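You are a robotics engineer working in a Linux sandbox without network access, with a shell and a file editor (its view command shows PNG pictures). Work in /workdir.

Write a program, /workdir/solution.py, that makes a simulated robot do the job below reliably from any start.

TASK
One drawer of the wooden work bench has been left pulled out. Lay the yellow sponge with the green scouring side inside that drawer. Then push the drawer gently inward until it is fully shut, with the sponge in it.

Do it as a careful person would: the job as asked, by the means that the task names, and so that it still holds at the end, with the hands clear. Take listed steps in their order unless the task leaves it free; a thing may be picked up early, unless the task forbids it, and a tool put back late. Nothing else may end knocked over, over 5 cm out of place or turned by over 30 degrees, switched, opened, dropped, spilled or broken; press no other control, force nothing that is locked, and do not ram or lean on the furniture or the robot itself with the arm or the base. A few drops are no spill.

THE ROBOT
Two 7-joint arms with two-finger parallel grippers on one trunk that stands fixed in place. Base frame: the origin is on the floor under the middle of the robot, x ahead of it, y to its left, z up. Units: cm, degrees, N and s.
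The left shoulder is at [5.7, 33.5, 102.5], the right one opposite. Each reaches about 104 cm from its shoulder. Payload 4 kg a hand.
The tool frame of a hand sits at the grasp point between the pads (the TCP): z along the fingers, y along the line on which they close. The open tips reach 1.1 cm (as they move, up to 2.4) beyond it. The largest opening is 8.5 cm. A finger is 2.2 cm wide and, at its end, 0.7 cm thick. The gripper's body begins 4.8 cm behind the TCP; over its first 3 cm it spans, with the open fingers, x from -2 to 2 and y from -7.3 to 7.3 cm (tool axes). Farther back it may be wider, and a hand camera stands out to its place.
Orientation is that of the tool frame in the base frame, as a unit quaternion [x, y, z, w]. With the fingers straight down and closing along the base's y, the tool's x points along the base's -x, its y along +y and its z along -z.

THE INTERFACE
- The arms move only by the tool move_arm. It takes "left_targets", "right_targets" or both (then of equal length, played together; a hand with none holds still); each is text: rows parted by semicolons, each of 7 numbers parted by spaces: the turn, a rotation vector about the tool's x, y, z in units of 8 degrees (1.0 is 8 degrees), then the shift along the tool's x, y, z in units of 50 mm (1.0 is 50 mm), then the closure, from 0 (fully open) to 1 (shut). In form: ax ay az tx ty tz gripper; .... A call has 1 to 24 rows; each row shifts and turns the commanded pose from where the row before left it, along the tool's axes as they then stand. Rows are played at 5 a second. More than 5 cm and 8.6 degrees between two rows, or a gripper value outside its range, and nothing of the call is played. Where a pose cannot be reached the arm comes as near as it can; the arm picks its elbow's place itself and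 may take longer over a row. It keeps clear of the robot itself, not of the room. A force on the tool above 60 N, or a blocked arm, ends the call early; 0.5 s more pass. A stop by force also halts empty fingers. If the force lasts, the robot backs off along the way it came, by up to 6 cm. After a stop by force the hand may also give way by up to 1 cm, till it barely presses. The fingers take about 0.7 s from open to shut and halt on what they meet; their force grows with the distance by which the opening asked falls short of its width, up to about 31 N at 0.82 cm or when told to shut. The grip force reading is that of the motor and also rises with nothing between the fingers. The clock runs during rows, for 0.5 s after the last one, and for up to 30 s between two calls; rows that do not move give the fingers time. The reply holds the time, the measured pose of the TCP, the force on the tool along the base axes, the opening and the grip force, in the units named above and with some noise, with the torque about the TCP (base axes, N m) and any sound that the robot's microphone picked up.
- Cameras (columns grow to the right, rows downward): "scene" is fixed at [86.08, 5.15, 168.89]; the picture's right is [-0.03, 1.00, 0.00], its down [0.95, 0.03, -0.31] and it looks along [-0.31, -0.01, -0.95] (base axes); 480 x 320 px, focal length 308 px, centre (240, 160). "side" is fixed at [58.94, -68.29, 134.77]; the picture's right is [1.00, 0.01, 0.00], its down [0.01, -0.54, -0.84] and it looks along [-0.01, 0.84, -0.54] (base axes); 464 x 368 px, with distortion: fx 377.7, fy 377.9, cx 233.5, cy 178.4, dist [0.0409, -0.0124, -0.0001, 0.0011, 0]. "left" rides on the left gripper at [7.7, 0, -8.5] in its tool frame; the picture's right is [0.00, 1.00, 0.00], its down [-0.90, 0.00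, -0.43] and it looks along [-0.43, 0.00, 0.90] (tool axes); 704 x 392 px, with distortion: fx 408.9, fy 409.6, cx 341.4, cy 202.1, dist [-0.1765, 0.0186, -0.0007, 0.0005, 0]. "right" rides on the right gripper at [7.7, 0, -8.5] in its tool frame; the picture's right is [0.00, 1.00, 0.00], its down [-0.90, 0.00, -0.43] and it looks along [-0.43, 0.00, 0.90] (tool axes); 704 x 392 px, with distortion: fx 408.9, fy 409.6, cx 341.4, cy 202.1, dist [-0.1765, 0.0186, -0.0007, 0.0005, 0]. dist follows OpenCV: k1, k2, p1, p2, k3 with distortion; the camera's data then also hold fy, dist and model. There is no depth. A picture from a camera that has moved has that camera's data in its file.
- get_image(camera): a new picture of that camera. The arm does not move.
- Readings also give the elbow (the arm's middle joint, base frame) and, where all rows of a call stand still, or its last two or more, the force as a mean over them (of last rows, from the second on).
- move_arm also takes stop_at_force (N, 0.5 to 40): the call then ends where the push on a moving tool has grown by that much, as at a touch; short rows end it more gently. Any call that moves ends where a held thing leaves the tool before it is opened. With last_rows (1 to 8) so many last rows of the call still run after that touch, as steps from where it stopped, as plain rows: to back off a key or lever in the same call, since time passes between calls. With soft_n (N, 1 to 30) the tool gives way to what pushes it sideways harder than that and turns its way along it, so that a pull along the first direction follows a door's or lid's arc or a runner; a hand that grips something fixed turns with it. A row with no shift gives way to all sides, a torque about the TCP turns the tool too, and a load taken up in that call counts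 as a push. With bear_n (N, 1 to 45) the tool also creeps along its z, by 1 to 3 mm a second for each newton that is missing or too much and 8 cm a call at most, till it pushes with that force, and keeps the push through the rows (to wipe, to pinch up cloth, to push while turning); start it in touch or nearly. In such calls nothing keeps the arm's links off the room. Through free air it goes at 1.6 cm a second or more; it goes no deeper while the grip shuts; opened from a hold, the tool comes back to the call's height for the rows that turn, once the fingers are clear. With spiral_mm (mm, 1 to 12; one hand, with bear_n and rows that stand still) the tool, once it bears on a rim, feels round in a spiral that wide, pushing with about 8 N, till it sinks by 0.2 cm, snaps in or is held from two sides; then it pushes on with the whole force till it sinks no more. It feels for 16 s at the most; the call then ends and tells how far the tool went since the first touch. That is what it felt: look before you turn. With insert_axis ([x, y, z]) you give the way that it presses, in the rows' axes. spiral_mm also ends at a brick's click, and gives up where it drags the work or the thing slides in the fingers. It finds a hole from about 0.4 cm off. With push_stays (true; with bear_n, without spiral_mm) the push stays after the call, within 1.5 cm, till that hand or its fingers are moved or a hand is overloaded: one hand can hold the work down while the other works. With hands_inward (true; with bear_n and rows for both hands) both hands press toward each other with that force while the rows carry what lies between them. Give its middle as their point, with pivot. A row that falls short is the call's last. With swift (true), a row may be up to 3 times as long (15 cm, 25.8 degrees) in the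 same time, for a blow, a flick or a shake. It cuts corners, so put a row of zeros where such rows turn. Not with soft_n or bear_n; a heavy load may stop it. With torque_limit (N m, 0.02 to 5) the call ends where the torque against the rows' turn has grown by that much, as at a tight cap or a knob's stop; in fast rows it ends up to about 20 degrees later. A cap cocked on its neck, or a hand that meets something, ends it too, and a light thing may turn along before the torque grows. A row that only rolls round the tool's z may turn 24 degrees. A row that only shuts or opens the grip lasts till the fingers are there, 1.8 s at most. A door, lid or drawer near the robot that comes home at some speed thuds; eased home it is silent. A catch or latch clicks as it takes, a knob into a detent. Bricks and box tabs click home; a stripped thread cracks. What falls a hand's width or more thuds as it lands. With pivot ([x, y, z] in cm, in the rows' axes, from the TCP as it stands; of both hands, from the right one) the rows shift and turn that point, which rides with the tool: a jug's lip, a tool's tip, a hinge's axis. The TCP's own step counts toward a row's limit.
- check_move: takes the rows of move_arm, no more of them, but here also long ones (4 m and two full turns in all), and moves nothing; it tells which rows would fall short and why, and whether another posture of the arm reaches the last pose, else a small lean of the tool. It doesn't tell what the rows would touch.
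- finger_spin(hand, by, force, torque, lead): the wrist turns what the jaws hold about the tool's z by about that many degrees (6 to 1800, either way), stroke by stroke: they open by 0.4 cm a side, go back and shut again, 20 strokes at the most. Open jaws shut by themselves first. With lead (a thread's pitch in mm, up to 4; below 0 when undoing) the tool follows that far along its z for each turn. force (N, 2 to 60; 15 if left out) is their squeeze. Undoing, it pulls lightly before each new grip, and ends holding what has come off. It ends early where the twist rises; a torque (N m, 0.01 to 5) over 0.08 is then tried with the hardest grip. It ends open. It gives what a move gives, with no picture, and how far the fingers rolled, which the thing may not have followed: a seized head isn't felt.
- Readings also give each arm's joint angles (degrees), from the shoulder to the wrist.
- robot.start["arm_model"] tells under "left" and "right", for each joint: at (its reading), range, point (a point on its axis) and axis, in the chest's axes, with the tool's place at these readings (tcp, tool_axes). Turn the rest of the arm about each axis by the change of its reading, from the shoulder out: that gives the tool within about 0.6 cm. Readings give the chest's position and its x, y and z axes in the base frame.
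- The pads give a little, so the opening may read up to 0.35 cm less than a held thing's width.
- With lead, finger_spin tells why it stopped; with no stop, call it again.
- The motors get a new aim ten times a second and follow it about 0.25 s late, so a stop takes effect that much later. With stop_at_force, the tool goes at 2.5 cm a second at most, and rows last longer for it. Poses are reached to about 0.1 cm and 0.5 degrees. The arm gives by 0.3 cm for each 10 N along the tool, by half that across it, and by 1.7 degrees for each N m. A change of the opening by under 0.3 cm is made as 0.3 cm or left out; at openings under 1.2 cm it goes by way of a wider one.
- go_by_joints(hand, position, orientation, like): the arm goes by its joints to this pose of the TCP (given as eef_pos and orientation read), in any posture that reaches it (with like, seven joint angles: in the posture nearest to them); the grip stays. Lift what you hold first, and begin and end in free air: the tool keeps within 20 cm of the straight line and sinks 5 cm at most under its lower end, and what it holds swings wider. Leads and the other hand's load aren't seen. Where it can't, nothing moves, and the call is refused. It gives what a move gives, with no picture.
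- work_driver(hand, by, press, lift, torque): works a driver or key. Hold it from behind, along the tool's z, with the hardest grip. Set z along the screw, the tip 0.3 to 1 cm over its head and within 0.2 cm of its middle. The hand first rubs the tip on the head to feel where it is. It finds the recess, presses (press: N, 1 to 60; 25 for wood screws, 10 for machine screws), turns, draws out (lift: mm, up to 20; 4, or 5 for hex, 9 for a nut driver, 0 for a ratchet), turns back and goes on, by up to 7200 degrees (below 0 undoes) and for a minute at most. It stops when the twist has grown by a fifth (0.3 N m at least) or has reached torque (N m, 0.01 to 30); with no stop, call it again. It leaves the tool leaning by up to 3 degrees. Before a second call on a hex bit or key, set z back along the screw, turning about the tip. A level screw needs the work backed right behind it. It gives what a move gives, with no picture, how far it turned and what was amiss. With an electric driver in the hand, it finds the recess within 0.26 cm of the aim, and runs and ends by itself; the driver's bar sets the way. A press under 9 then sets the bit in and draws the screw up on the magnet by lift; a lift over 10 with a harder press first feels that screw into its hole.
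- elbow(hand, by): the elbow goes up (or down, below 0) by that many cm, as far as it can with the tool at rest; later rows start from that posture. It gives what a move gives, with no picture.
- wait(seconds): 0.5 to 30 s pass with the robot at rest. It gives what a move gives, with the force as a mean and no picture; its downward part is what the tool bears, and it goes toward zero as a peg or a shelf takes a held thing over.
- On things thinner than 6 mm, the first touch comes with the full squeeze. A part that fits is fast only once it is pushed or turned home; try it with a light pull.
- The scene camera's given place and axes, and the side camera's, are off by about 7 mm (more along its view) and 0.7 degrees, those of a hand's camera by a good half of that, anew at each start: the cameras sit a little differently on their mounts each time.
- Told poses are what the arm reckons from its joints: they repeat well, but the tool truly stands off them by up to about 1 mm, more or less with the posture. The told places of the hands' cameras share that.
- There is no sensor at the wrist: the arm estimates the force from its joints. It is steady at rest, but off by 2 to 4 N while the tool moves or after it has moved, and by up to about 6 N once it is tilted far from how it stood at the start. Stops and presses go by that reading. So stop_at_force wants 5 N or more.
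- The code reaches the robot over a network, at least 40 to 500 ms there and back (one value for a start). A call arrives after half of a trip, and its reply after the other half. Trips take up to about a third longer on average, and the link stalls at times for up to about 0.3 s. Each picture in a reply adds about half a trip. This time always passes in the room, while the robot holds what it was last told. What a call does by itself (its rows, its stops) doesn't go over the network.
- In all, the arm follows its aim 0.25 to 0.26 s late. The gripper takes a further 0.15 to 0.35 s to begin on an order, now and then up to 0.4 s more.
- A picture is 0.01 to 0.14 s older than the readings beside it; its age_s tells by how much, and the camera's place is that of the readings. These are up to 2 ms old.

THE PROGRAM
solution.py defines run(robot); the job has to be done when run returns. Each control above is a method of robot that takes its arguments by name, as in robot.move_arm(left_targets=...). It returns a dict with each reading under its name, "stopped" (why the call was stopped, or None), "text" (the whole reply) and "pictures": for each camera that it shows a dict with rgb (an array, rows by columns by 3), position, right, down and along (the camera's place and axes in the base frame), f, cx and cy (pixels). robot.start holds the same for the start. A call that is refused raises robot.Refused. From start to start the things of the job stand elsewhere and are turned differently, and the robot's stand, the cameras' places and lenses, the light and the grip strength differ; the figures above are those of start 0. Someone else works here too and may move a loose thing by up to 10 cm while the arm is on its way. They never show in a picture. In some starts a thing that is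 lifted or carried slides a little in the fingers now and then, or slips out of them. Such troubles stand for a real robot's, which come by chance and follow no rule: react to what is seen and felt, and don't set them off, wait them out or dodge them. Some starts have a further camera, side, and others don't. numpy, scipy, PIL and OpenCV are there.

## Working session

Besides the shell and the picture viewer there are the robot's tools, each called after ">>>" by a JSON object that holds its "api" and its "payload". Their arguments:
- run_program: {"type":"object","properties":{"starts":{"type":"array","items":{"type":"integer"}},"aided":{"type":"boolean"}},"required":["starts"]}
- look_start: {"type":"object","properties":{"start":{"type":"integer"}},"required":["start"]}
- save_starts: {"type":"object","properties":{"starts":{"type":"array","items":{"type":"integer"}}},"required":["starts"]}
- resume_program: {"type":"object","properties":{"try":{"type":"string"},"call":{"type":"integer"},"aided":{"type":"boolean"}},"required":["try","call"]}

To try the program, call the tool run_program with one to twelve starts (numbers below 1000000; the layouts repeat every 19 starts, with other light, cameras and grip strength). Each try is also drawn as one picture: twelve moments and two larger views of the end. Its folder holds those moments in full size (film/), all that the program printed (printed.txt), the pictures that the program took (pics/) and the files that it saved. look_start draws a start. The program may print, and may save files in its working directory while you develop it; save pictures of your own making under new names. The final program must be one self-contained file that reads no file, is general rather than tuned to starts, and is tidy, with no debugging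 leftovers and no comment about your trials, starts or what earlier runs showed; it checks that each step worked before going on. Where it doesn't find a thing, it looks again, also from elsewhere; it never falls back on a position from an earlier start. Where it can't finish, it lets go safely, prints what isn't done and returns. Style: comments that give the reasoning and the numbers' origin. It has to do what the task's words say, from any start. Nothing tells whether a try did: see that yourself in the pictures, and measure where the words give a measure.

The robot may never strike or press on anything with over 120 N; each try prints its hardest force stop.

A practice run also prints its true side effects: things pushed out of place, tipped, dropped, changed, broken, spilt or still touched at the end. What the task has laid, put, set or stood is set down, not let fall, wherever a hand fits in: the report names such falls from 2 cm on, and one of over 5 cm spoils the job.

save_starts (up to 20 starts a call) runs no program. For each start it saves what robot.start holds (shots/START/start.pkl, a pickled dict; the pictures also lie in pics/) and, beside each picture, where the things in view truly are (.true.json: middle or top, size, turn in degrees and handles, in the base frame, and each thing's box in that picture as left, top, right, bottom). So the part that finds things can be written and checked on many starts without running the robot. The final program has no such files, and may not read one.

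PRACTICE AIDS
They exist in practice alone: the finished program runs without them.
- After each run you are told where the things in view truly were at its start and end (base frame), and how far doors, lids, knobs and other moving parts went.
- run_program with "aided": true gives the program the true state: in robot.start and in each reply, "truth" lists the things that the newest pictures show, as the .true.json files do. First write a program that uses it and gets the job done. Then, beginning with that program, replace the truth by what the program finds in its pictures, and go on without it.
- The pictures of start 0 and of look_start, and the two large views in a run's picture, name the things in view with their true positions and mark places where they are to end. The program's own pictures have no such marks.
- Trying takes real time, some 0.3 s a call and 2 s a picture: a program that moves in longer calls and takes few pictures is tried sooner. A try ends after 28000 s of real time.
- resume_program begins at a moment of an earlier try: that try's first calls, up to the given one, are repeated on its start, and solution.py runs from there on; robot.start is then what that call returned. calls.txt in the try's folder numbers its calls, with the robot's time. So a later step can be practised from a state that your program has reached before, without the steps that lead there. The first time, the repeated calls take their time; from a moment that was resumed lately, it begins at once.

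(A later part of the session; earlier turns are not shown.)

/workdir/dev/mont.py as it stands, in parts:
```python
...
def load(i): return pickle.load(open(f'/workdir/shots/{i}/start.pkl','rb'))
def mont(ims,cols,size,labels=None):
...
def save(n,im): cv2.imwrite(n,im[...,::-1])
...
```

View /workdir/dev/m_scene_a.png

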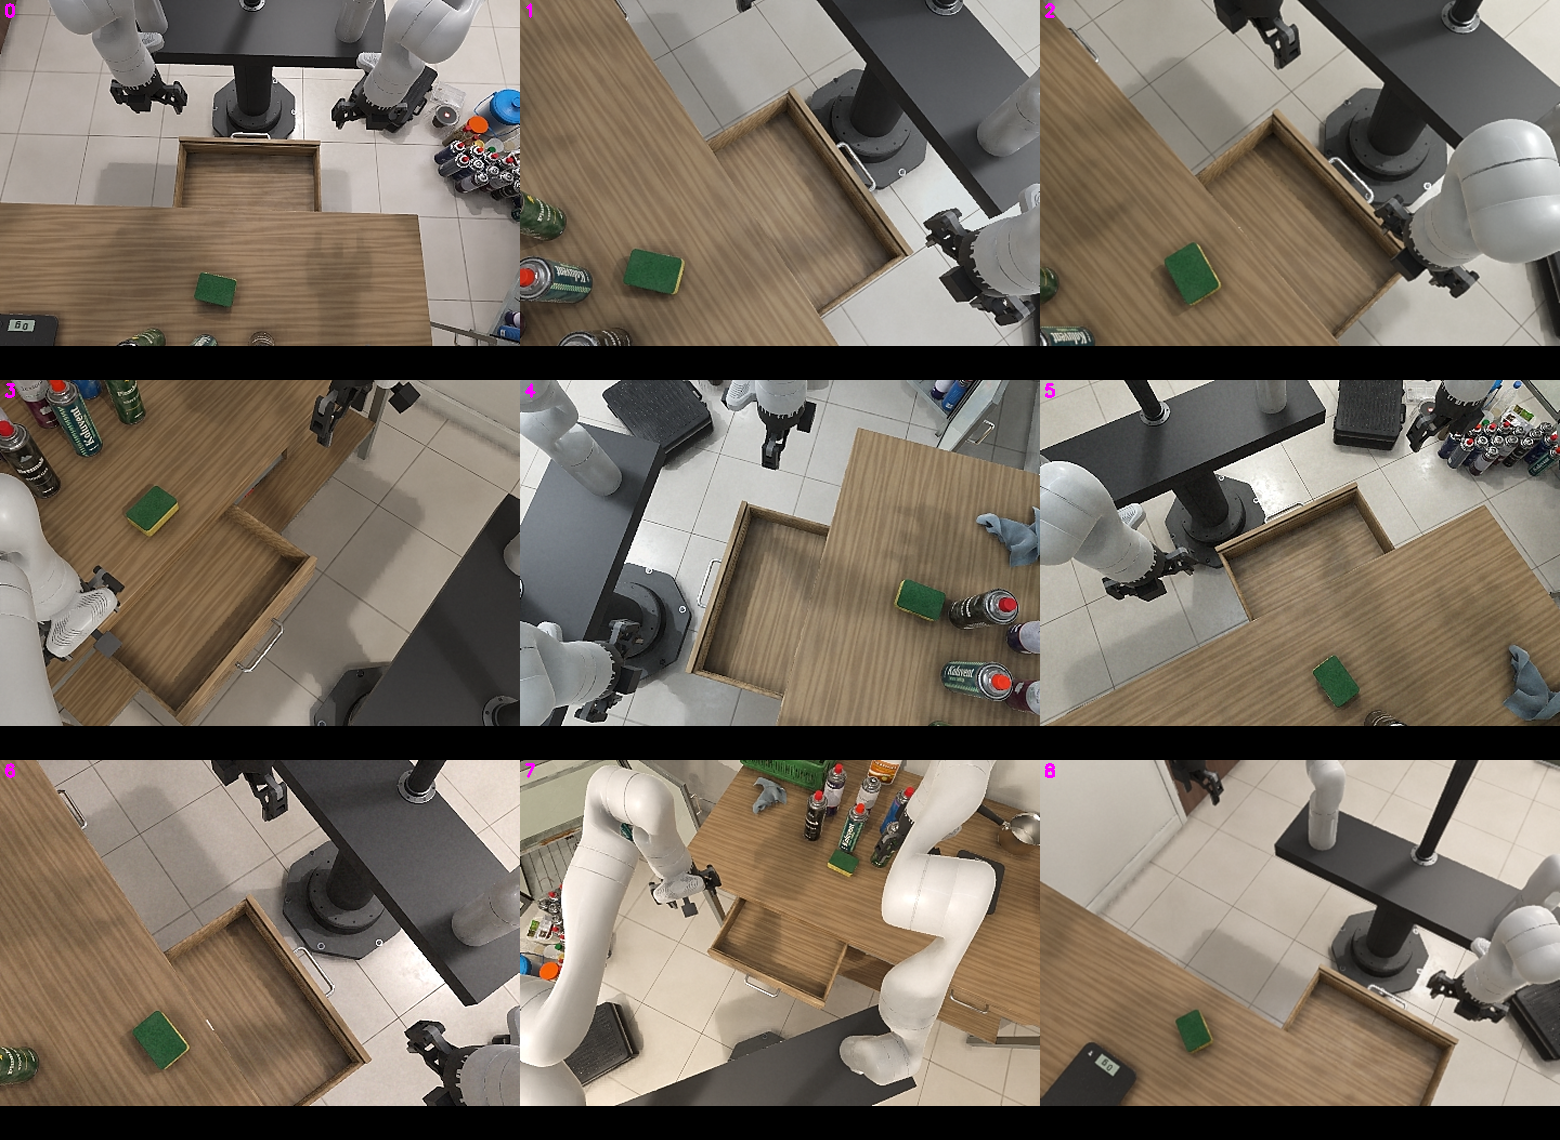

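View /workdir/dev/m_scene_b.png

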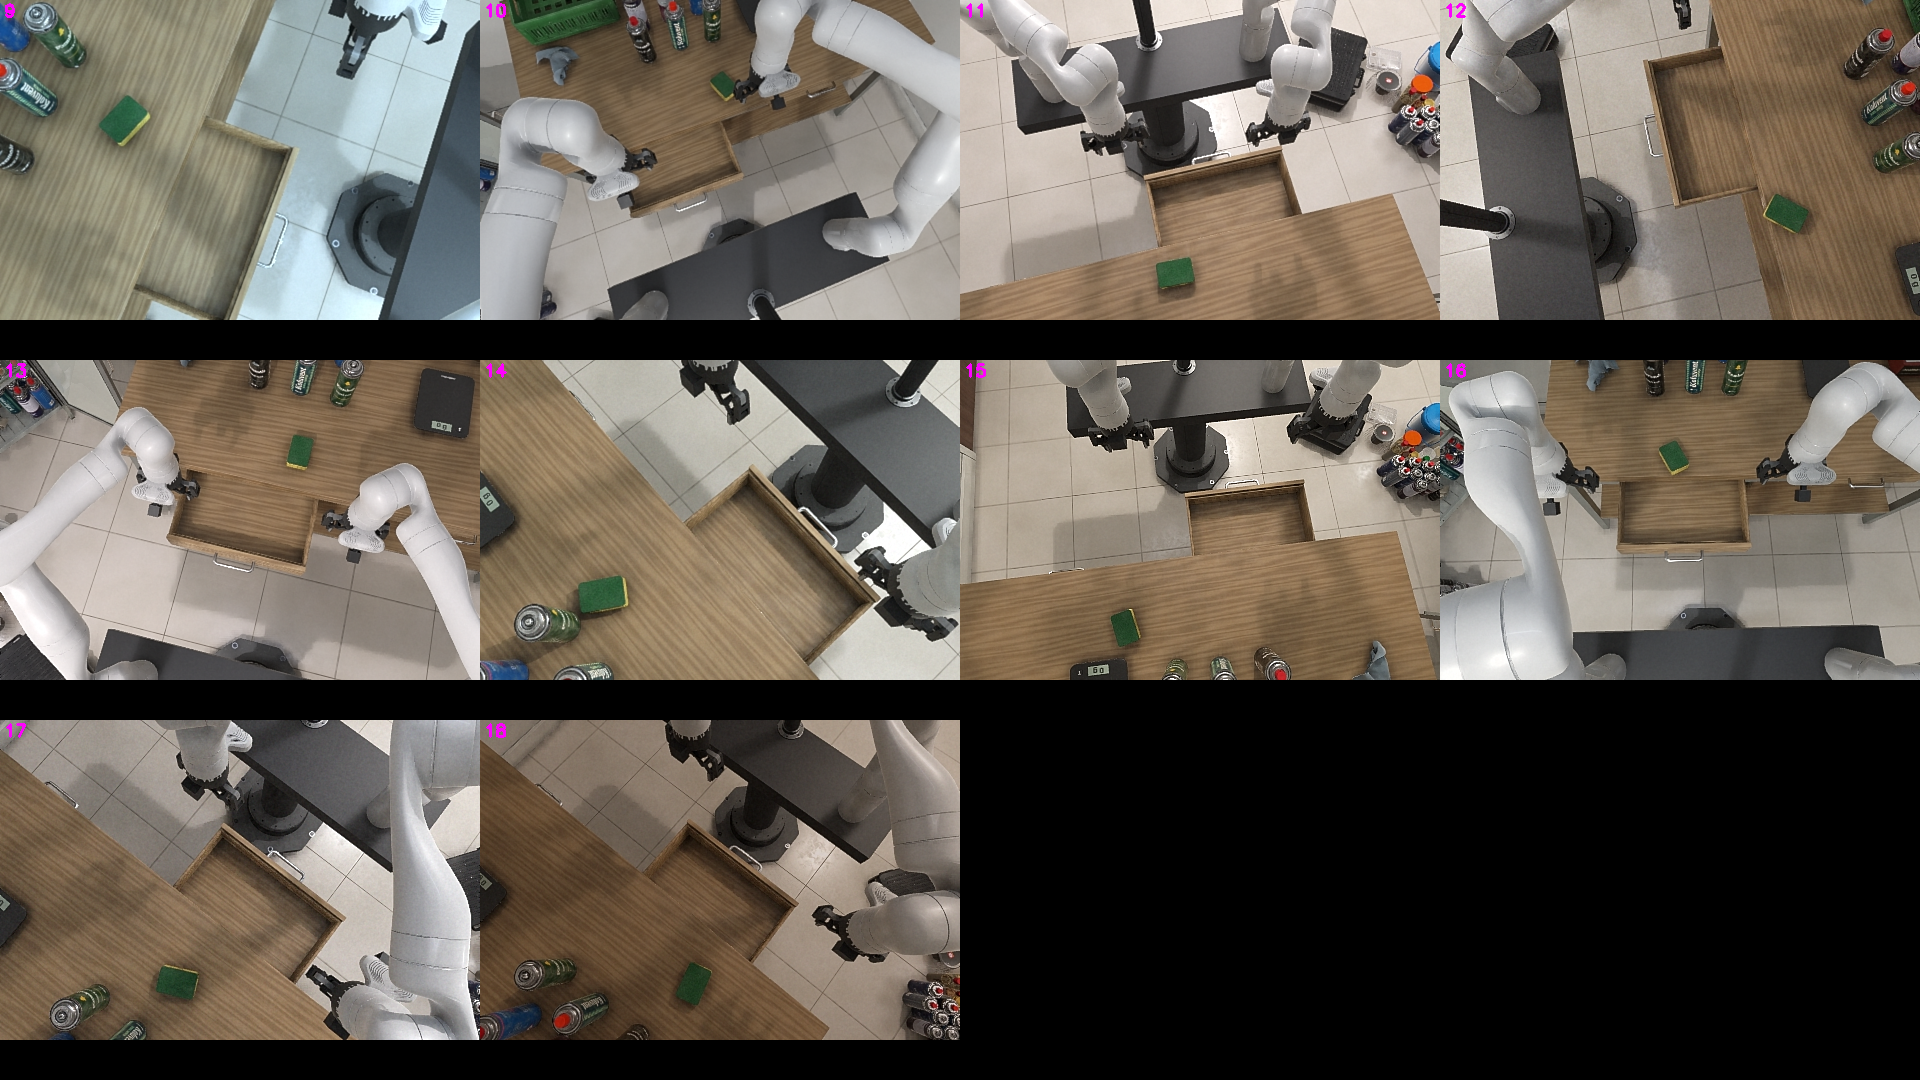

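View /workdir/dev/m_side.png

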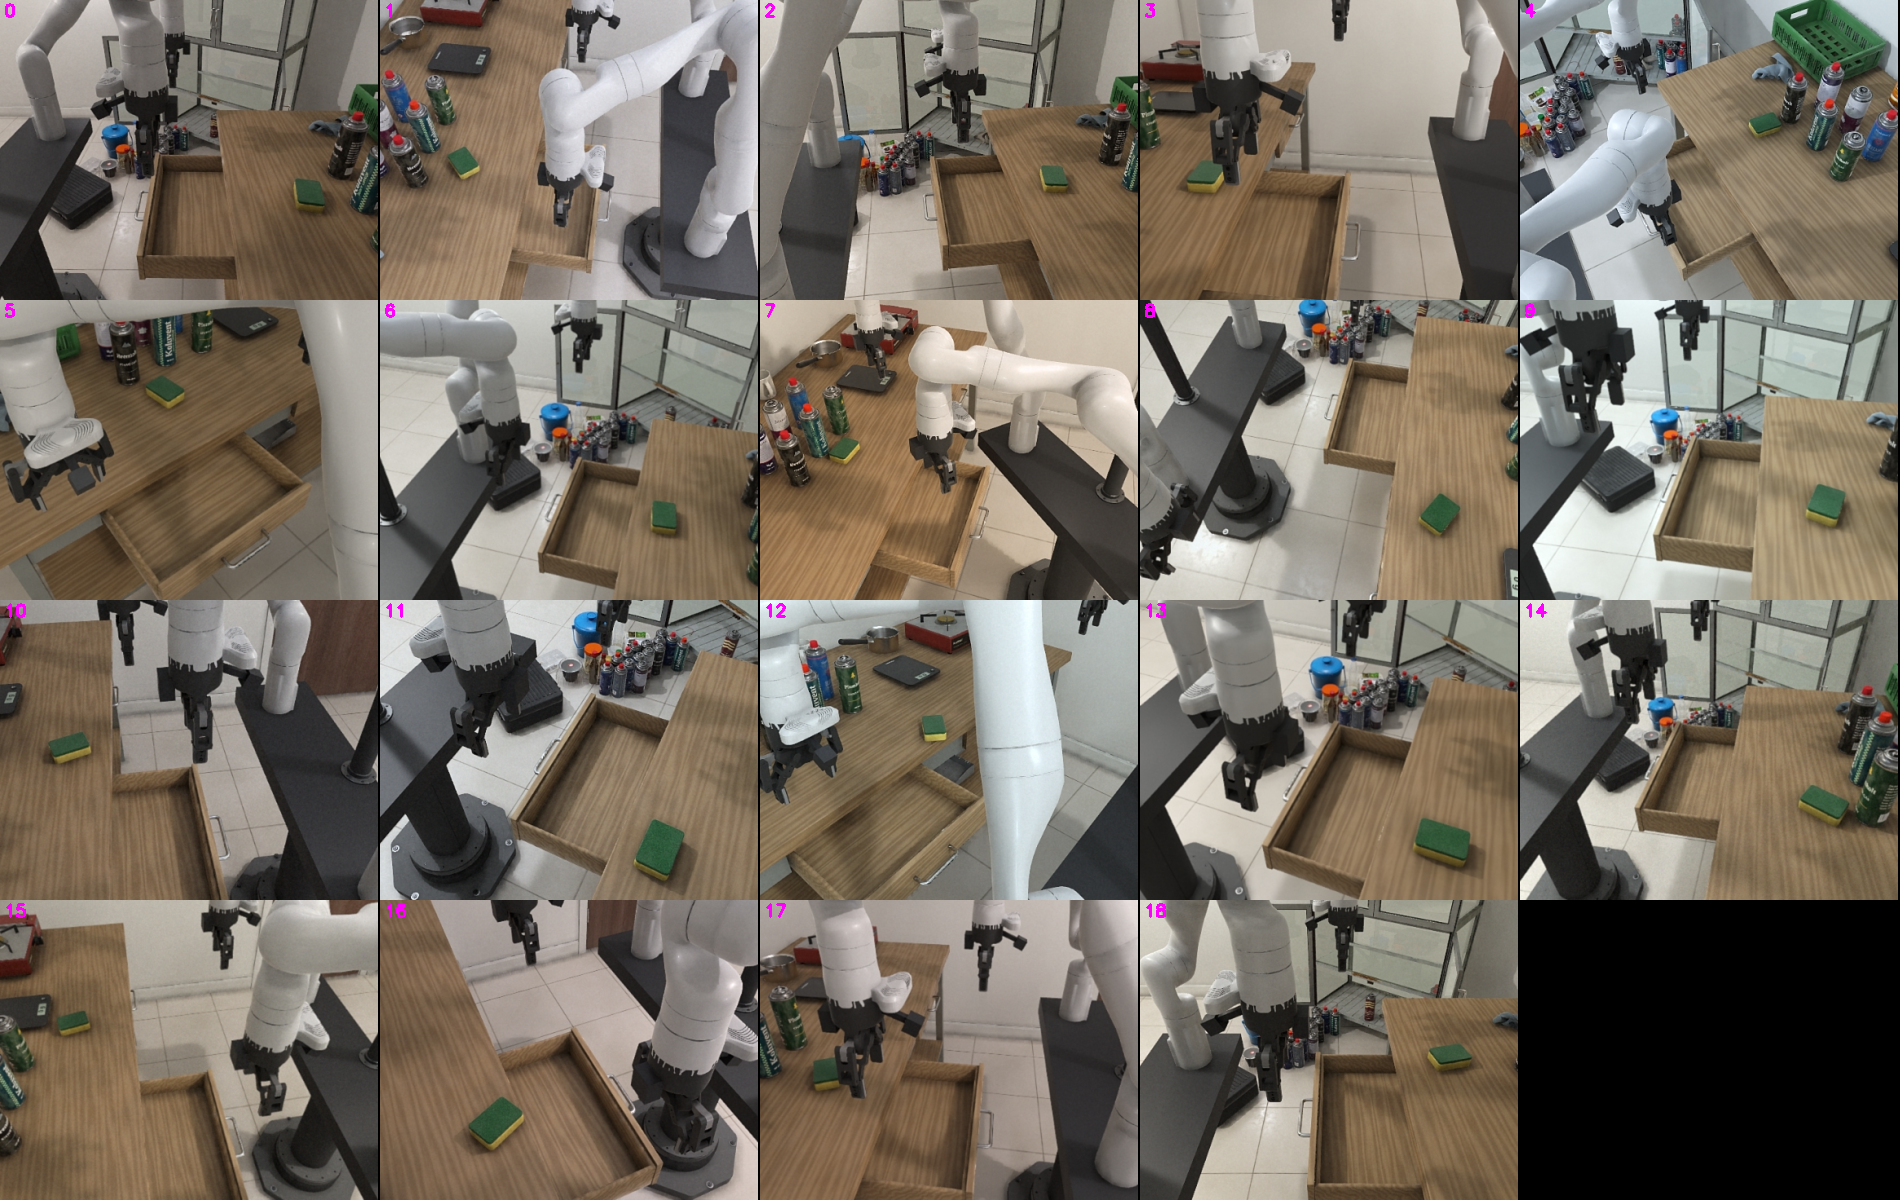

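```bash
cd /workdir; cat > dev/tr.py <<'E'
import json,glob,numpy as np
def truth(i):
    d={}
    for f in sorted(glob.glob(f'/workdir/shots/{i}/pics/*.true.json')):
        for t in json.load(open(f))['things']:
            n=t['name']
            if n=='valve cap': continue
            d[n]=t
    return d
def sponge_yaw(t):
    c=np.array(t['corners'])[:,:2]; e=[c[(k+1)%4]-c[k] for k in range(4)]
    e=sorted(e,key=lambda v:-np.linalg.norm(v)); a=e[0]+np.sign(e[0]@e[1])*e[1]
    return np.degrees(np.arctan2(a[1],a[0]))%180
if __name__=='__main__':
  for i in range(19):
    d=truth(i); ins=[v for k,v in d.items() if k.startswith('inside')][0]
    o=np.array(ins['top'][:2]); y=np.radians(ins['yaw']); B=np.array([[np.cos(y),np.sin(y)],[-np.sin(y),np.cos(y)]])
    s=d['sponge']; c=np.array(s['centre'][:2])
    print(i,'drawer',o,ins['yaw'],'sponge',c,'uv',np.round(B@(c-o),1),'yaw',round(sponge_yaw(s)),'reach L/R',[round(float(np.linalg.norm(c-[6,sg*33])),1) for sg in(1,-1)],
      [(k[-10:],np.round(B@(np.array(v['centre'][:2])-o),1).tolist()) for k,v in d.items() if 'drawer' not in k and k!='sponge' and 'centre' in v])
E
python3 dev/tr.py
python3 - <<'E'
import sys; sys.path.insert(0,'/workdir/dev')
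from mont import *
ims=[]
for i,c,box in [(3,'side',(100,0,330,240)),(17,'side',(40,20,270,260)),(12,'side',(0,60,230,300)),(5,'side',(0,30,230,270)),(14,'side',(20,0,250,240)),(7,'side',(0,60,230,300))]:
    im=load(i)['pictures'][c]['rgb']; ims.append(im[box[1]:box[3],box[0]:box[2]])
save('/workdir/dev/hand.png',mont(ims,3,(500,520)))
E
```

```text
0 drawer [63.  1.] 0.0 sponge [89.8 -5.6] uv [26.8 -6.6] yaw 79 reach L/R [92.3, 88.2] []
1 drawer [53. 21.] 0.0 sponge [80. 19.] uv [27. -2.] yaw 135 reach L/R [75.3, 90.4] []
2 drawer [58. 11.] 0.0 sponge [75.7  6.6] uv [17.7 -4.4] yaw 80 reach L/R [74.5, 80.2] []
3 drawer [58. 16.] 0.0 sponge [73.6  9.8] uv [15.6 -6.2] yaw 91 reach L/R [71.5, 80.0] []
4 drawer [58. 16.] 0.0 sponge [87.2 24. ] uv [29.2  8. ] yaw 175 reach L/R [81.7, 99.2] []
5 drawer [58. 21.] 0.0 sponge [84.8 11.7] uv [26.8 -9.3] yaw 8 reach L/R [81.6, 90.6] []
6 drawer [58. 21.] 0.0 sponge [73.  15.8] uv [15.  -5.2] yaw 96 reach L/R [69.2, 82.9] []
7 drawer [ 48.8 -26.2] -45.0 sponge [ 65.4 -54.4] uv [31.7 -8.2] yaw 40 reach L/R [105.7, 63.1] [('e fir tree', [39.7, -19.7]), ('ed stripes', [40.7, -6.6]), ('urner ring', [53.7, -18.6]), (' the hills', [39.7, 7.1]), ('th the pot', [54.0, -6.5])]
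8 drawer [63. 11.] 0.0 sponge [ 81.5 -28.5] uv [ 18.5 -39.5] yaw 60 reach L/R [97.4, 75.6] []
9 drawer [63. 21.] 0.0 sponge [84.2  8.9] uv [ 21.2 -12.1] yaw 70 reach L/R [81.8, 88.7] []
10 drawer [53. 11.] 0.0 sponge [ 69.4 -15.3] uv [ 16.4 -26.3] yaw 20 reach L/R [79.7, 65.8] []
11 drawer [58. 11.] 0.0 sponge [71.9 -7. ] uv [ 13.9 -18. ] yaw 87 reach L/R [77.1, 70.8] []
12 drawer [58. 16.] 0.0 sponge [ 68.1 -14.4] uv [ 10.1 -30.4] yaw 139 reach L/R [78.1, 64.8] []
13 drawer [63. 16.] 0.0 sponge [80.5  4. ] uv [ 17.5 -12. ] yaw 179 reach L/R [79.9, 83.2] []
14 drawer [53. 11.] 0.0 sponge [82.3 -7.3] uv [ 29.3 -18.3] yaw 151 reach L/R [86.3, 80.5] []
15 drawer [63. 16.] 0.0 sponge [ 88.4 -28.2] uv [ 25.4 -44.2] yaw 13 reach L/R [102.6, 82.5] []
16 drawer [58. 11.] 0.0 sponge [69.8 13.8] uv [11.8  2.8] yaw 27 reach L/R [66.6, 79.1] []
17 drawer [53. 21.] 0.0 sponge [76.6 17.4] uv [23.6 -3.6] yaw 115 reach L/R [72.3, 86.7] [(' the hills', [39.7, 9.4])]
18 drawer [58. 16.] 0.0 sponge [77.7 27.9] uv [19.7 11.9] yaw 14 reach L/R [71.9, 94.1] []
```

View /workdir/dev/hand.png

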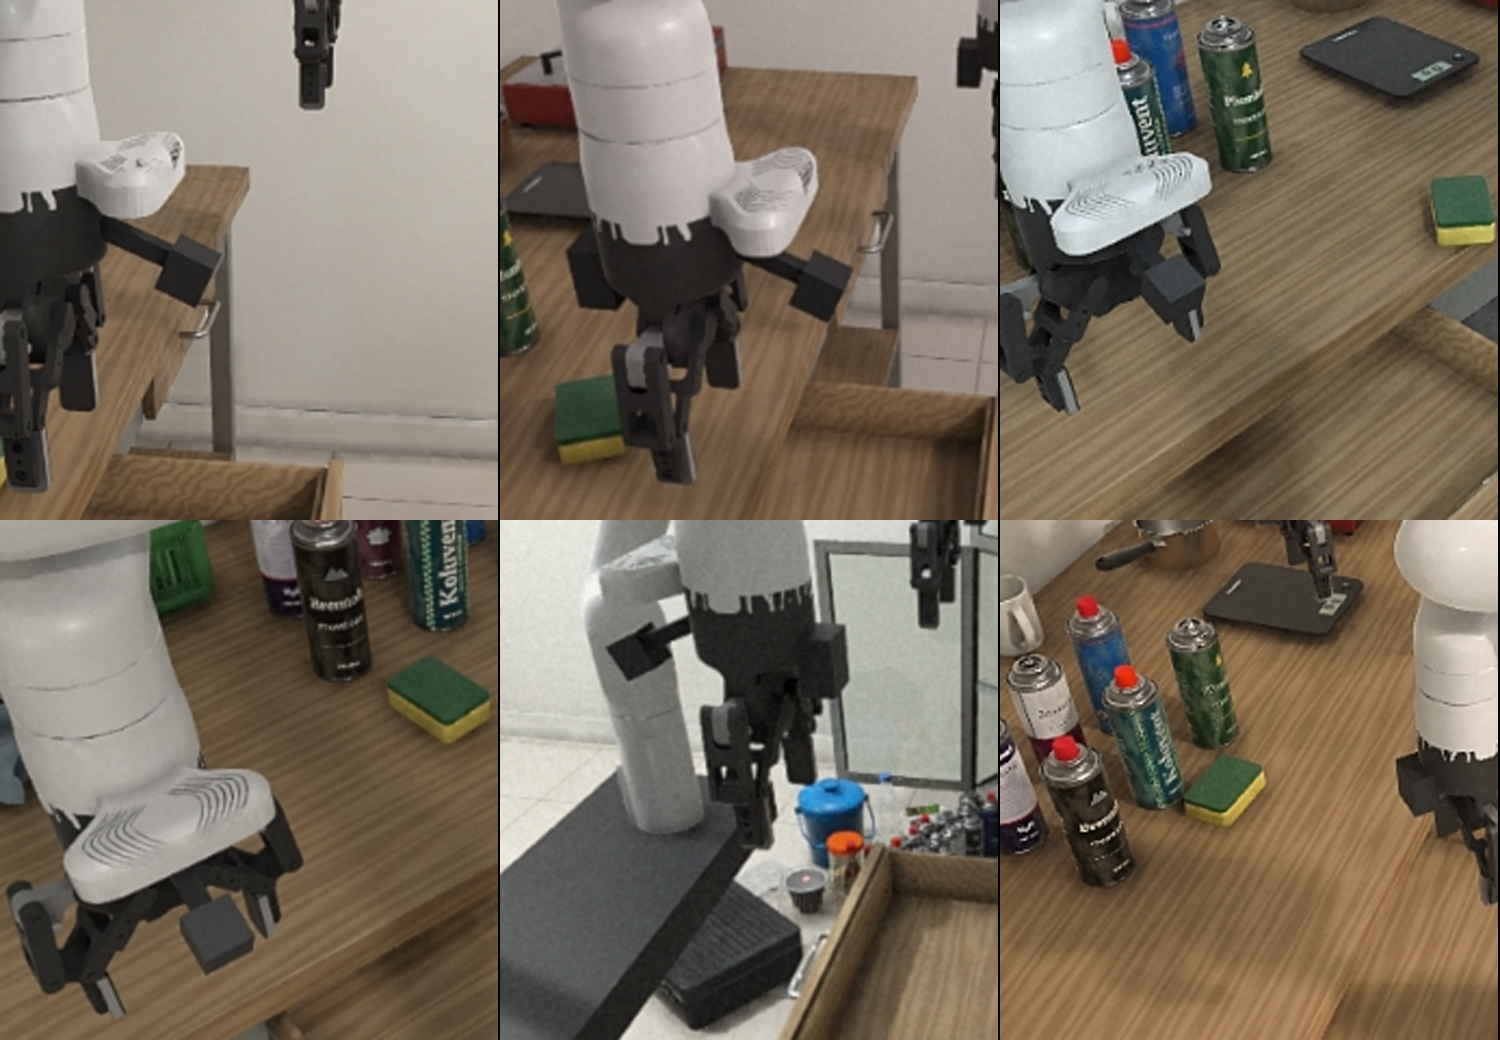

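```bash
cd /workdir; cat > dev/base.py <<'E'
import numpy as np, cv2
from scipy.spatial.transform import Rotation as Rot
UP=np.array([0,0,1.])
def project(pic,P):
    d=np.asarray(P,float)-pic['position']
    z=d@pic['along']; zz=np.maximum(z,1e-3)
    x=d@pic['right']/zz; y=d@pic['down']/zz
    r2=x*x+y*y
    if pic.get('dist') is not None:
        k1,k2,p1,p2,k3=pic['dist']; g=1+r2*(k1+r2*(k2+r2*k3))
        x,y=x*g+2*p1*x*y+p2*(r2+2*x*x), y*g+p1*(r2+2*y*y)+2*p2*x*y
    uv=np.stack([pic['cx']+pic['f']*x,pic['cy']+pic.get('fy',pic['f'])*y],-1)
    h,w=pic['rgb'].shape[:2]
    ok=(z>1)&(r2<2.2)&(uv[...,0]>=0)&(uv[...,0]<=w-1)&(uv[...,1]>=0)&(uv[...,1]<=h-1)
    return uv,ok
def rays(pic,uv):
    uv=np.asarray(uv,float).reshape(-1,1,2)
    K=np.array([[pic['f'],0,pic['cx']],[0,pic.get('fy',pic['f']),pic['cy']],[0,0,1]])
    d=pic.get('dist'); d=np.zeros(5) if d is None else np.asarray(d,float)
    n=cv2.undistortPointsIter(uv,K,d,None,None,(3,30,1e-6)).reshape(-1,2)
    return n[:,:1]*pic['right']+n[:,1:]*pic['down']+pic['along']
def on_plane(pic,uv,z):
    r=rays(pic,uv); return pic['position']+r*((z-pic['position'][2])/r[:,2:])
def tool(yaw,lean=0):
    "fingers down, camera toward -heading; lean: fingertips forward"
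    return Rot.from_euler('z',yaw,degrees=True).as_matrix()@Rot.from_euler('y',180-lean,degrees=True).as_matrix()
class Arm:
    def __init__(s,robot,side):
        s.robot=robot; s.side=side; s.grip=0.; s.take(robot.start)
    def take(s,r):
        s.r=r; s.p=np.array(r[s.side+'_eef_pos']); s.R=Rot.from_quat(r[s.side+'_orientation']).as_matrix()
        s.F=np.array(r[s.side+'_ft_force']); return r
    def rows(s,p,R,step=3.,turn=7.,grip=None):
        if grip is not None: s.grip=grip
        rv=Rot.from_matrix(s.R.T@R).as_rotvec(); d=np.asarray(p)-s.p
        n=max(1,int(np.ceil(max(np.linalg.norm(d)/step,np.degrees(np.linalg.norm(rv))/turn))))
        out=[]
        for k in range(n):
            Rk=s.R@Rot.from_rotvec(rv*k/n).as_matrix()
            out.append([*(np.degrees(rv)/n/8),*(Rk.T@d/n/5),s.grip])
        return out
    def play(s,rows,**kw):
        for k in range(0,len(rows),24):
            r=s.take(s.robot.move_arm(**{s.side+'_targets':'; '.join(' '.join(f'{v:.5f}' for v in w) for w in rows[k:k+24])},**kw))
            if r['stopped']: break
        return r
    def go(s,p,R=None,step=3.,grip=None,**kw):
        R=s.R if R is None else R
        r=s.play(s.rows(p,R,step,grip=grip),**kw)
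        print('go',s.side,np.round(p,2),'->',s.p,'err',np.round(np.linalg.norm(s.p-p),2),np.round(np.degrees(Rot.from_matrix(s.R.T@R).magnitude()),2),'F',s.F,r['stopped'],'q',r[s.side+'_joint angles'],'t',r['t'])
        return r
E
cat dev/base.py > solution.py; cat >> solution.py <<'E'
import pickle
def run(robot):
    print(robot.start['truth'])
    a=Arm(robot,'right'); log=[]
    def snap(*c):
        for n in c: log.append((n,robot.get_image(camera=n)['pictures'][n],a.r['text']))
    r=a.go([52,1,102],tool(0,0)); print(r['text'],list(r['pictures']),list(r))
    snap('right','side')
    a.go([45,1,100],tool(0,0)); snap('right')
    a.go([36,1,88],tool(0,15)); snap('right','side')
    a.go([45,-25,90],tool(40,20)); snap('right')
    a.go([56,-5,90],tool(0,0),grip=1); snap('right','side')
    print(a.r['text'])
    a.go([56,-5,72],tool(0,0))
    r=a.go([56,-5,66],step=0.5,stop_at_force=6); print(r['text']); snap('side')
    a.go([56,-5,90])
    a.go([76,-25,88],tool(0,10))
    r=a.go([76,-25,78],step=0.5,stop_at_force=6); print(r['text'])
    a.go([76,-25,90])
    a.go([60,-5,90],tool(0,0))
    a.go([36,1,85],tool(0,15))
    a.go([37,1,70.5],tool(0,15)); snap('right','side')
    r=a.go([46,1,70.5],step=0.5,stop_at_force=5); print(r['text'])
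    for k in range(4):
        r=a.go(a.p+[5,0,0],step=0.5); print(r['text'])
    snap('right','side','scene')
    pickle.dump(log,open('log.pkl','wb'))
E
```

```text
(no output)
```

>>> {"api": "run_program", "payload": {"starts": [0], "aided": true}}

```text
start 0: the program ran to its end; ended at 52 s after 33 calls; force stops 0; side effects: drawer left is still touched; picture: runs/002_start0/film.png
truly, at the start (base frame, cm): sponge middle [89.8, -5.6, 79.6]; inside of the left bench drawer top [63.0, 1.0, 65.7], turned 0.0 degrees; left bench drawer middle [64.4, 1.0, 67.2], slid to 25.0 (shut 0.0, open 32.0)
truly, at the end (base frame, cm): sponge middle [89.8, -5.6, 79.6]; left bench drawer middle [83.4, 1.0, 67.2], slid to 5.93 (shut 0.0, open 32.0)
truly, parts that move: left bench drawer slides from 0 (shut) to 320 (open) mm: 250 at the start, 59.3 to 250 on the way, 59.3 at the end; right bench drawer slides from 0 (shut) to 320 (open) mm: 0 at the start, 0 to 0 on the way, 0 at the end
 0.0]
left_ft_force: [3.3, -1.6, 0.8]
left_torque: [0.27, 0.47, 0.0]
left_grip_width: 8.52
left_grasp_force: 0.0
left_joint angles: [-31.0, 43.5, -72.9, 83.9, 41.5, 82.9, 137.6]
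left_elbow: [29.92, 48.5, 133.38]
right_eef_pos: [49.94, 1.08, 70.42]
right_orientation: [-0.001, 0.993, 0.0, 0.122]
right_ft_force: [-12.7, -1.8, 1.3]
right_torque: [0.03, -0.12, 0.11]
right_grip_width: 0.0
right_grasp_force: 25.5
right_joint angles: [25.9, 58.0, -28.2, 94.9, 64.0, 36.6, 85.5]
right_elbow: [38.2, -18.1, 125.0]
right joints allow a turn about the tool's z of: [360.0, -90.0]
chest position: [-0.02, -0.0, 102.48]
chest axes: [[1.0, 0.0, 0.0003], [0.0, 1.0, 0.0], [-0.0003, 0.0, 1.0]]
go right [54.94  1.08 70.42] -> [54.98  1.1  70.38] err 0.06 0.29 F [-9.8  0.3  2.3] None q [22.3, 61.4, -30.5, 86.2, 60.8, 40.6, 95.4] t 47.9
t: 47.9
left_eef_pos: [52.65, 27.14, 99.04]
left_orientation: [-0.001, 1.0, 0.0, 0.0]
left_ft_force: [3.1, -1.5, 0.8]
left_torque: [0.27, 0.43, 0.0]
left_grip_width: 8.52
left_grasp_force: 0.0
left_joint angles: [-31.0, 43.5, -72.9, 83.9, 41.5, 82.9, 137.6]
left_elbow: [29.92, 48.5, 133.38]
right_eef_pos: [54.98, 1.1, 70.38]
right_orientation: [-0.002, 0.992, -0.002, 0.123]
right_ft_force: [-9.8, 0.3, 2.3]
right_torque: [-0.19, 0.38, -0.09]
right_grip_width: 0.0
right_grasp_force: 25.1
right_joint angles: [22.3, 61.4, -30.5, 86.2, 60.8, 40.6, 95.4]
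right_elbow: [40.28, -19.6, 122.9]
right joints allow a turn about the tool's z of: [360.0, -80.0]
chest position: [-0.02, -0.0, 102.48]
chest axes: [[1.0, 0.0, 0.0003], [0.0, 1.0, 0.0], [-0.0003, 0.0, 1.0]]
go right [59.98  1.1  70.38] -> [59.91  1.11 70.38] err 0.07 0.27 F [-11.   -2.7   0.6] None q [19.8, 65.2, -32.7, 76.6, 57.8, 45.0, 104.7] t 50.7
t: 50.7
left_eef_pos: [52.65, 27.14, 99.04]
left_orientation: [-0.001, 1.0, 0.0, 0.0]
left_ft_force: [3.5, -1.6, 0.8]
left_torque: [0.28, 0.48, 0.0]
left_grip_width: 8.52
left_grasp_force: 0.0
left_joint angles: [-31.0, 43.5, -72.9, 83.9, 41.5, 82.9, 137.6]
left_elbow: [29.92, 48.5, 133.38]
right_eef_pos: [59.91, 1.11, 70.38]
right_orientation: [-0.002, 0.993, -0.001, 0.121]
right_ft_force: [-11.0, -2.7, 0.6]
right_torque: [0.12, 0.23, 0.02]
right_grip_width: 0.0
right_grasp_force: 24.8
right_joint angles: [19.8, 65.2, -32.7, 76.6, 57.8, 45.0, 104.7]
right_elbow: [42.0, -20.72, 120.39]
right joints allow a turn about the tool's z of: [360.0, -70.0]
chest position: [-0.02, -0.0, 102.48]
chest axes: [[1.0, 0.0, 0.0002], [0.0, 1.0, 0.0], [-0.0002, 0.0, 1.0]]
```

```bash
cd /workdir; ls runs/002_start0 runs/002_start0/pics | head -60; grep -E '^go|^\[|^\{' runs/002_start0/printed.txt | cut -c1-260; cat runs/002_start0/calls.txt | cut -c1-150 | head -20; sed -n 3,30p runs/002_start0/printed.txt | cut -c1-600 | grep -v '^left\|^chest'
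```

```text
runs/002_start0:
calls.txt
film
film.png
log.pkl
pics
printed.txt
solution.py

runs/002_start0/pics:
000_left.json
000_left.png
000_right.json
000_right.png
000_scene.json
000_scene.png
000_side.json
000_side.png
002_right.json
002_right.png
003_side.json
003_side.png
005_right.json
005_right.png
008_right.json
008_right.png
009_side.json
009_side.png
011_right.json
011_right.png
014_right.json
014_right.png
015_side.json
015_side.png
019_side.json
019_side.png
030_right.json
030_right.png
031_side.json
031_side.png
040_right.json
040_right.png
041_side.json
041_side.png
042_scene.json
042_scene.png
[{'name': 'sponge', 'centre': [89.8, -5.6, 79.6], 'corners': [[87.7, -0.6, 78.3], [86.0, -9.4, 79.7], [91.9, -10.6, 78.3], [93.6, -1.8, 78.3]], 'top_z': 81.2}, {'name': 'inside of the left bench drawer', 'top': [63.0, 1.0, 65.7], 'size': [26.0, 38.0], 'yaw': 0
go right [ 52   1 102] -> [ 52.07   1.06 101.99] err 0.09 0.26 F [ 0.6 -1.4 -1.9] None q [18.4, 44.5, -44.5, 55.3, 29.5, 89.9, 126.4] t 2.1
go right [ 45   1 100] -> [ 44.92   0.92 100.05] err 0.12 0.43 F [ 1.1 -0.6  0.1] None q [16.1, 37.4, -46.6, 73.5, 26.7, 79.6, 118.7] t 4.2
go right [36  1 88] -> [35.97  0.89 87.96] err 0.12 0.37 F [ 1.4 -0.3 -1.1] None q [31.1, 31.3, -36.9, 108.7, 45.2, 47.6, 85.7] t 6.3
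go right [ 45 -25  90] -> [ 44.9  -24.98  90.02] err 0.1 0.26 F [ 1.  -0.9  0. ] None q [-49.7, 35.4, -74.0, 123.7, 48.9, 34.6, 166.0] t 9.7
go right [56 -5 90] -> [56.08 -5.   89.86] err 0.16 0.28 F [-0.7  0.   1.2] None q [7.5, 51.3, -47.3, 69.6, 36.9, 74.0, 126.5] t 12.7
go right [56 -5 72] -> [56.06 -4.95 71.97] err 0.08 0.28 F [-0.4 -2.1  1.3] None q [9.4, 64.6, -39.7, 77.3, 45.0, 54.2, 120.6] t 15.3
go right [56 -5 66] -> [56.03 -5.03 68.  ] err 2.0 0.0 F [1.3 1.  2.9] stopped in row 10 (right hand): the force on the tool changed by as much as was asked; the commanded pose now lies on the row's line, as far along as the tool got q [10.2, 68.1, -37.6, 77.2
go right [56 -5 90] -> [55.94 -5.   90.04] err 0.07 0.0 F [ 1.2 -1.7 -0.9] None q [7.5, 50.7, -46.5, 69.8, 35.6, 73.5, 127.2] t 20.9
go right [ 76 -25  88] -> [ 76.07 -25.01  87.97] err 0.08 0.48 F [-0.7  0.6 -1.7] None q [-6.6, 61.8, -43.3, 47.0, 41.9, 72.8, 155.5] t 23.6
go right [ 76 -25  78] -> [ 76.05 -25.    80.4 ] err 2.4 0.23 F [-0.9 -1.9  1.6] stopped in row 17 (right hand): the force on the tool changed by as much as was asked; the commanded pose now lies on the row's line, as far along as the tool got q [-7.6, 66.4, -
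go right [ 76 -25  90] -> [ 75.9  -25.03  89.99] err 0.1 0.0 F [-0.5  0.  -1.7] None q [-6.6, 60.7, -44.2, 45.9, 42.0, 74.9, 155.8] t 29.4
go right [60 -5 90] -> [60.12 -4.96 90.07] err 0.14 0.38 F [-1.4 -1.   1.1] None q [9.1, 54.9, -45.6, 59.8, 36.9, 78.0, 131.6] t 31.9
go right [36  1 85] -> [35.93  1.   85.08] err 0.11 0.26 F [ 1.6 -1.7 -0.1] None q [31.1, 34.9, -37.3, 110.5, 51.0, 45.0, 79.5] t 34.5
go right [37.   1.  70.5] -> [36.94  1.05 70.45] err 0.09 0.39 F [0.1 1.6 0.7] None q [41.0, 51.3, -21.2, 113.2, 75.9, 29.0, 55.0] t 36.2
go right [46.   1.  70.5] -> [40.81  1.1  70.47] err 5.19 0.0 F [ 0.8 -0.5  0.6] stopped in row 11 (right hand): the force on the tool changed by as much as was asked; the commanded pose now lies on the row's line, as far along as the tool got q [36.2, 52.7, -
go right [45.81  1.1  70.47] -> [45.07  1.12 70.41] err 0.74 0.62 F [-12.2  -1.6   6.5] None q [30.6, 55.1, -25.6, 102.4, 67.7, 33.1, 75.2] t 42.5
go right [50.07  1.12 70.41] -> [49.94  1.08 70.42] err 0.14 0.17 F [-12.7  -1.8   1.3] None q [25.9, 58.0, -28.2, 94.9, 64.0, 36.6, 85.5] t 45.2
go right [54.94  1.08 70.42] -> [54.98  1.1  70.38] err 0.06 0.29 F [-9.8  0.3  2.3] None q [22.3, 61.4, -30.5, 86.2, 60.8, 40.6, 95.4] t 47.9
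go right [59.98  1.1  70.38] -> [59.91  1.11 70.38] err 0.07 0.27 F [-11.   -2.7   0.6] None q [19.8, 65.2, -32.7, 76.6, 57.8, 45.0, 104.7] t 50.7
1 2.1 s move_arm
2 2.3 s get_image
3 2.6 s get_image
4 4.2 s move_arm
5 4.4 s get_image
6 6.3 s move_arm
7 6.5 s get_image
8 6.8 s get_image
9 9.7 s move_arm
10 9.9 s get_image
11 12.7 s move_arm
12 12.9 s get_image
13 13.2 s get_image
14 15.3 s move_arm
15 18.1 s move_arm
16 18.3 s get_image
17 20.9 s move_arm
18 23.6 s move_arm
19 27.8 s move_arm
20 29.4 s move_arm
t: 2.1
right_eef_pos: [52.07, 1.06, 101.99]
right_orientation: [0.0, 1.0, -0.002, -0.001]
right_ft_force: [0.6, -1.4, -1.9]
right_torque: [0.27, 0.03, -0.01]
right_grip_width: 8.52
right_grasp_force: 0.1
right_joint angles: [18.4, 44.5, -44.5, 55.3, 29.5, 89.9, 126.4]
right_elbow: [33.9, -24.49, 132.8]
right joints allow a turn about the tool's z of: [330.0, -60.0]
go right [ 45   1 100] -> [ 44.92   0.92 100.05] err 0.12 0.43 F [ 1.1 -0.6  0.1] None q [16.1, 37.4, -46.6, 73.5, 26.7, 79.6, 118.7] t 4.2
go right [36  1 88] -> [35.97  0.89 87.96] err 0.12 0.37 F [ 1.4 -0.3 -1.1] None q [31.1, 31.3, -36.9, 108.7, 45.2, 47.6, 85.7] t 6.3
go right [ 45 -25  90] -> [ 44.9  -24.98  90.02] err 0.1 0.26 F [ 1.  -0.9  0. ] None q [-49.7, 35.4, -74.0, 123.7, 48.9, 34.6, 166.0] t 9.7
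go right [56 -5 90] -> [56.08 -5.   89.86] err 0.16 0.28 F [-0.7  0.   1.2] None q [7.5, 51.3, -47.3, 69.6, 36.9, 74.0, 126.5] t 12.7
t: 12.7
```

View /workdir/runs/002_start0/film.png

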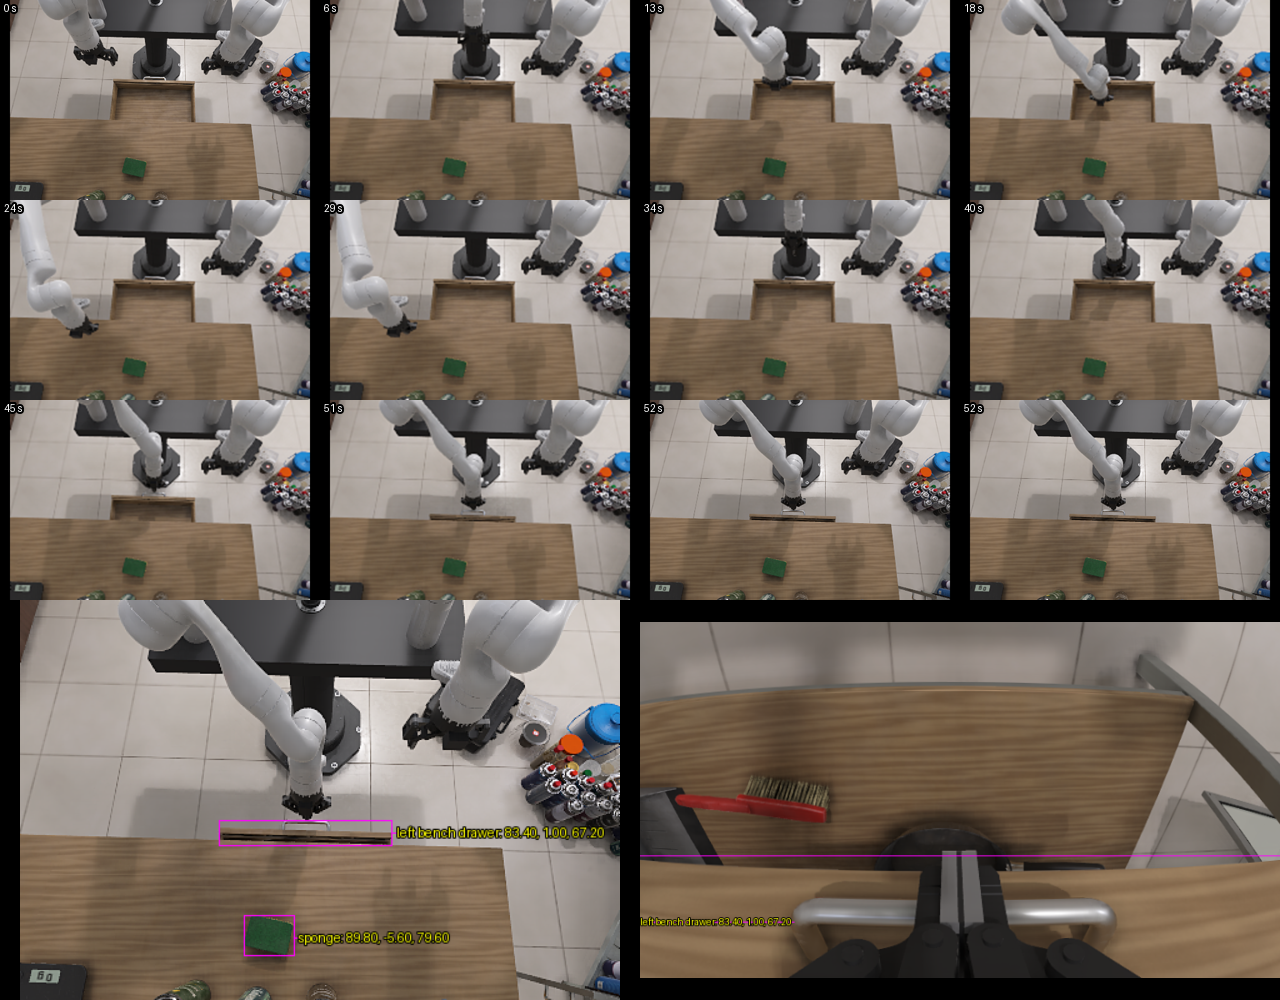

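```bash
cd /workdir; python3 - <<'E'
import sys,pickle; sys.path.insert(0,'/workdir/dev')
from mont import *
L=pickle.load(open('runs/002_start0/log.pkl','rb'))
idx=[0,2,3,5,8,10,12]
print([(k,l[0]) for k,l in enumerate(L)])
save('dev/a.png',mont([L[k][1]['rgb'] for k in (0,2,3,5,8,12)],2,(800,450),(0,2,3,5,8,12)))
E
```

```text
[(0, 'right'), (1, 'side'), (2, 'right'), (3, 'right'), (4, 'side'), (5, 'right'), (6, 'right'), (7, 'side'), (8, 'side'), (9, 'right'), (10, 'side'), (11, 'right'), (12, 'side'), (13, 'scene')]
```

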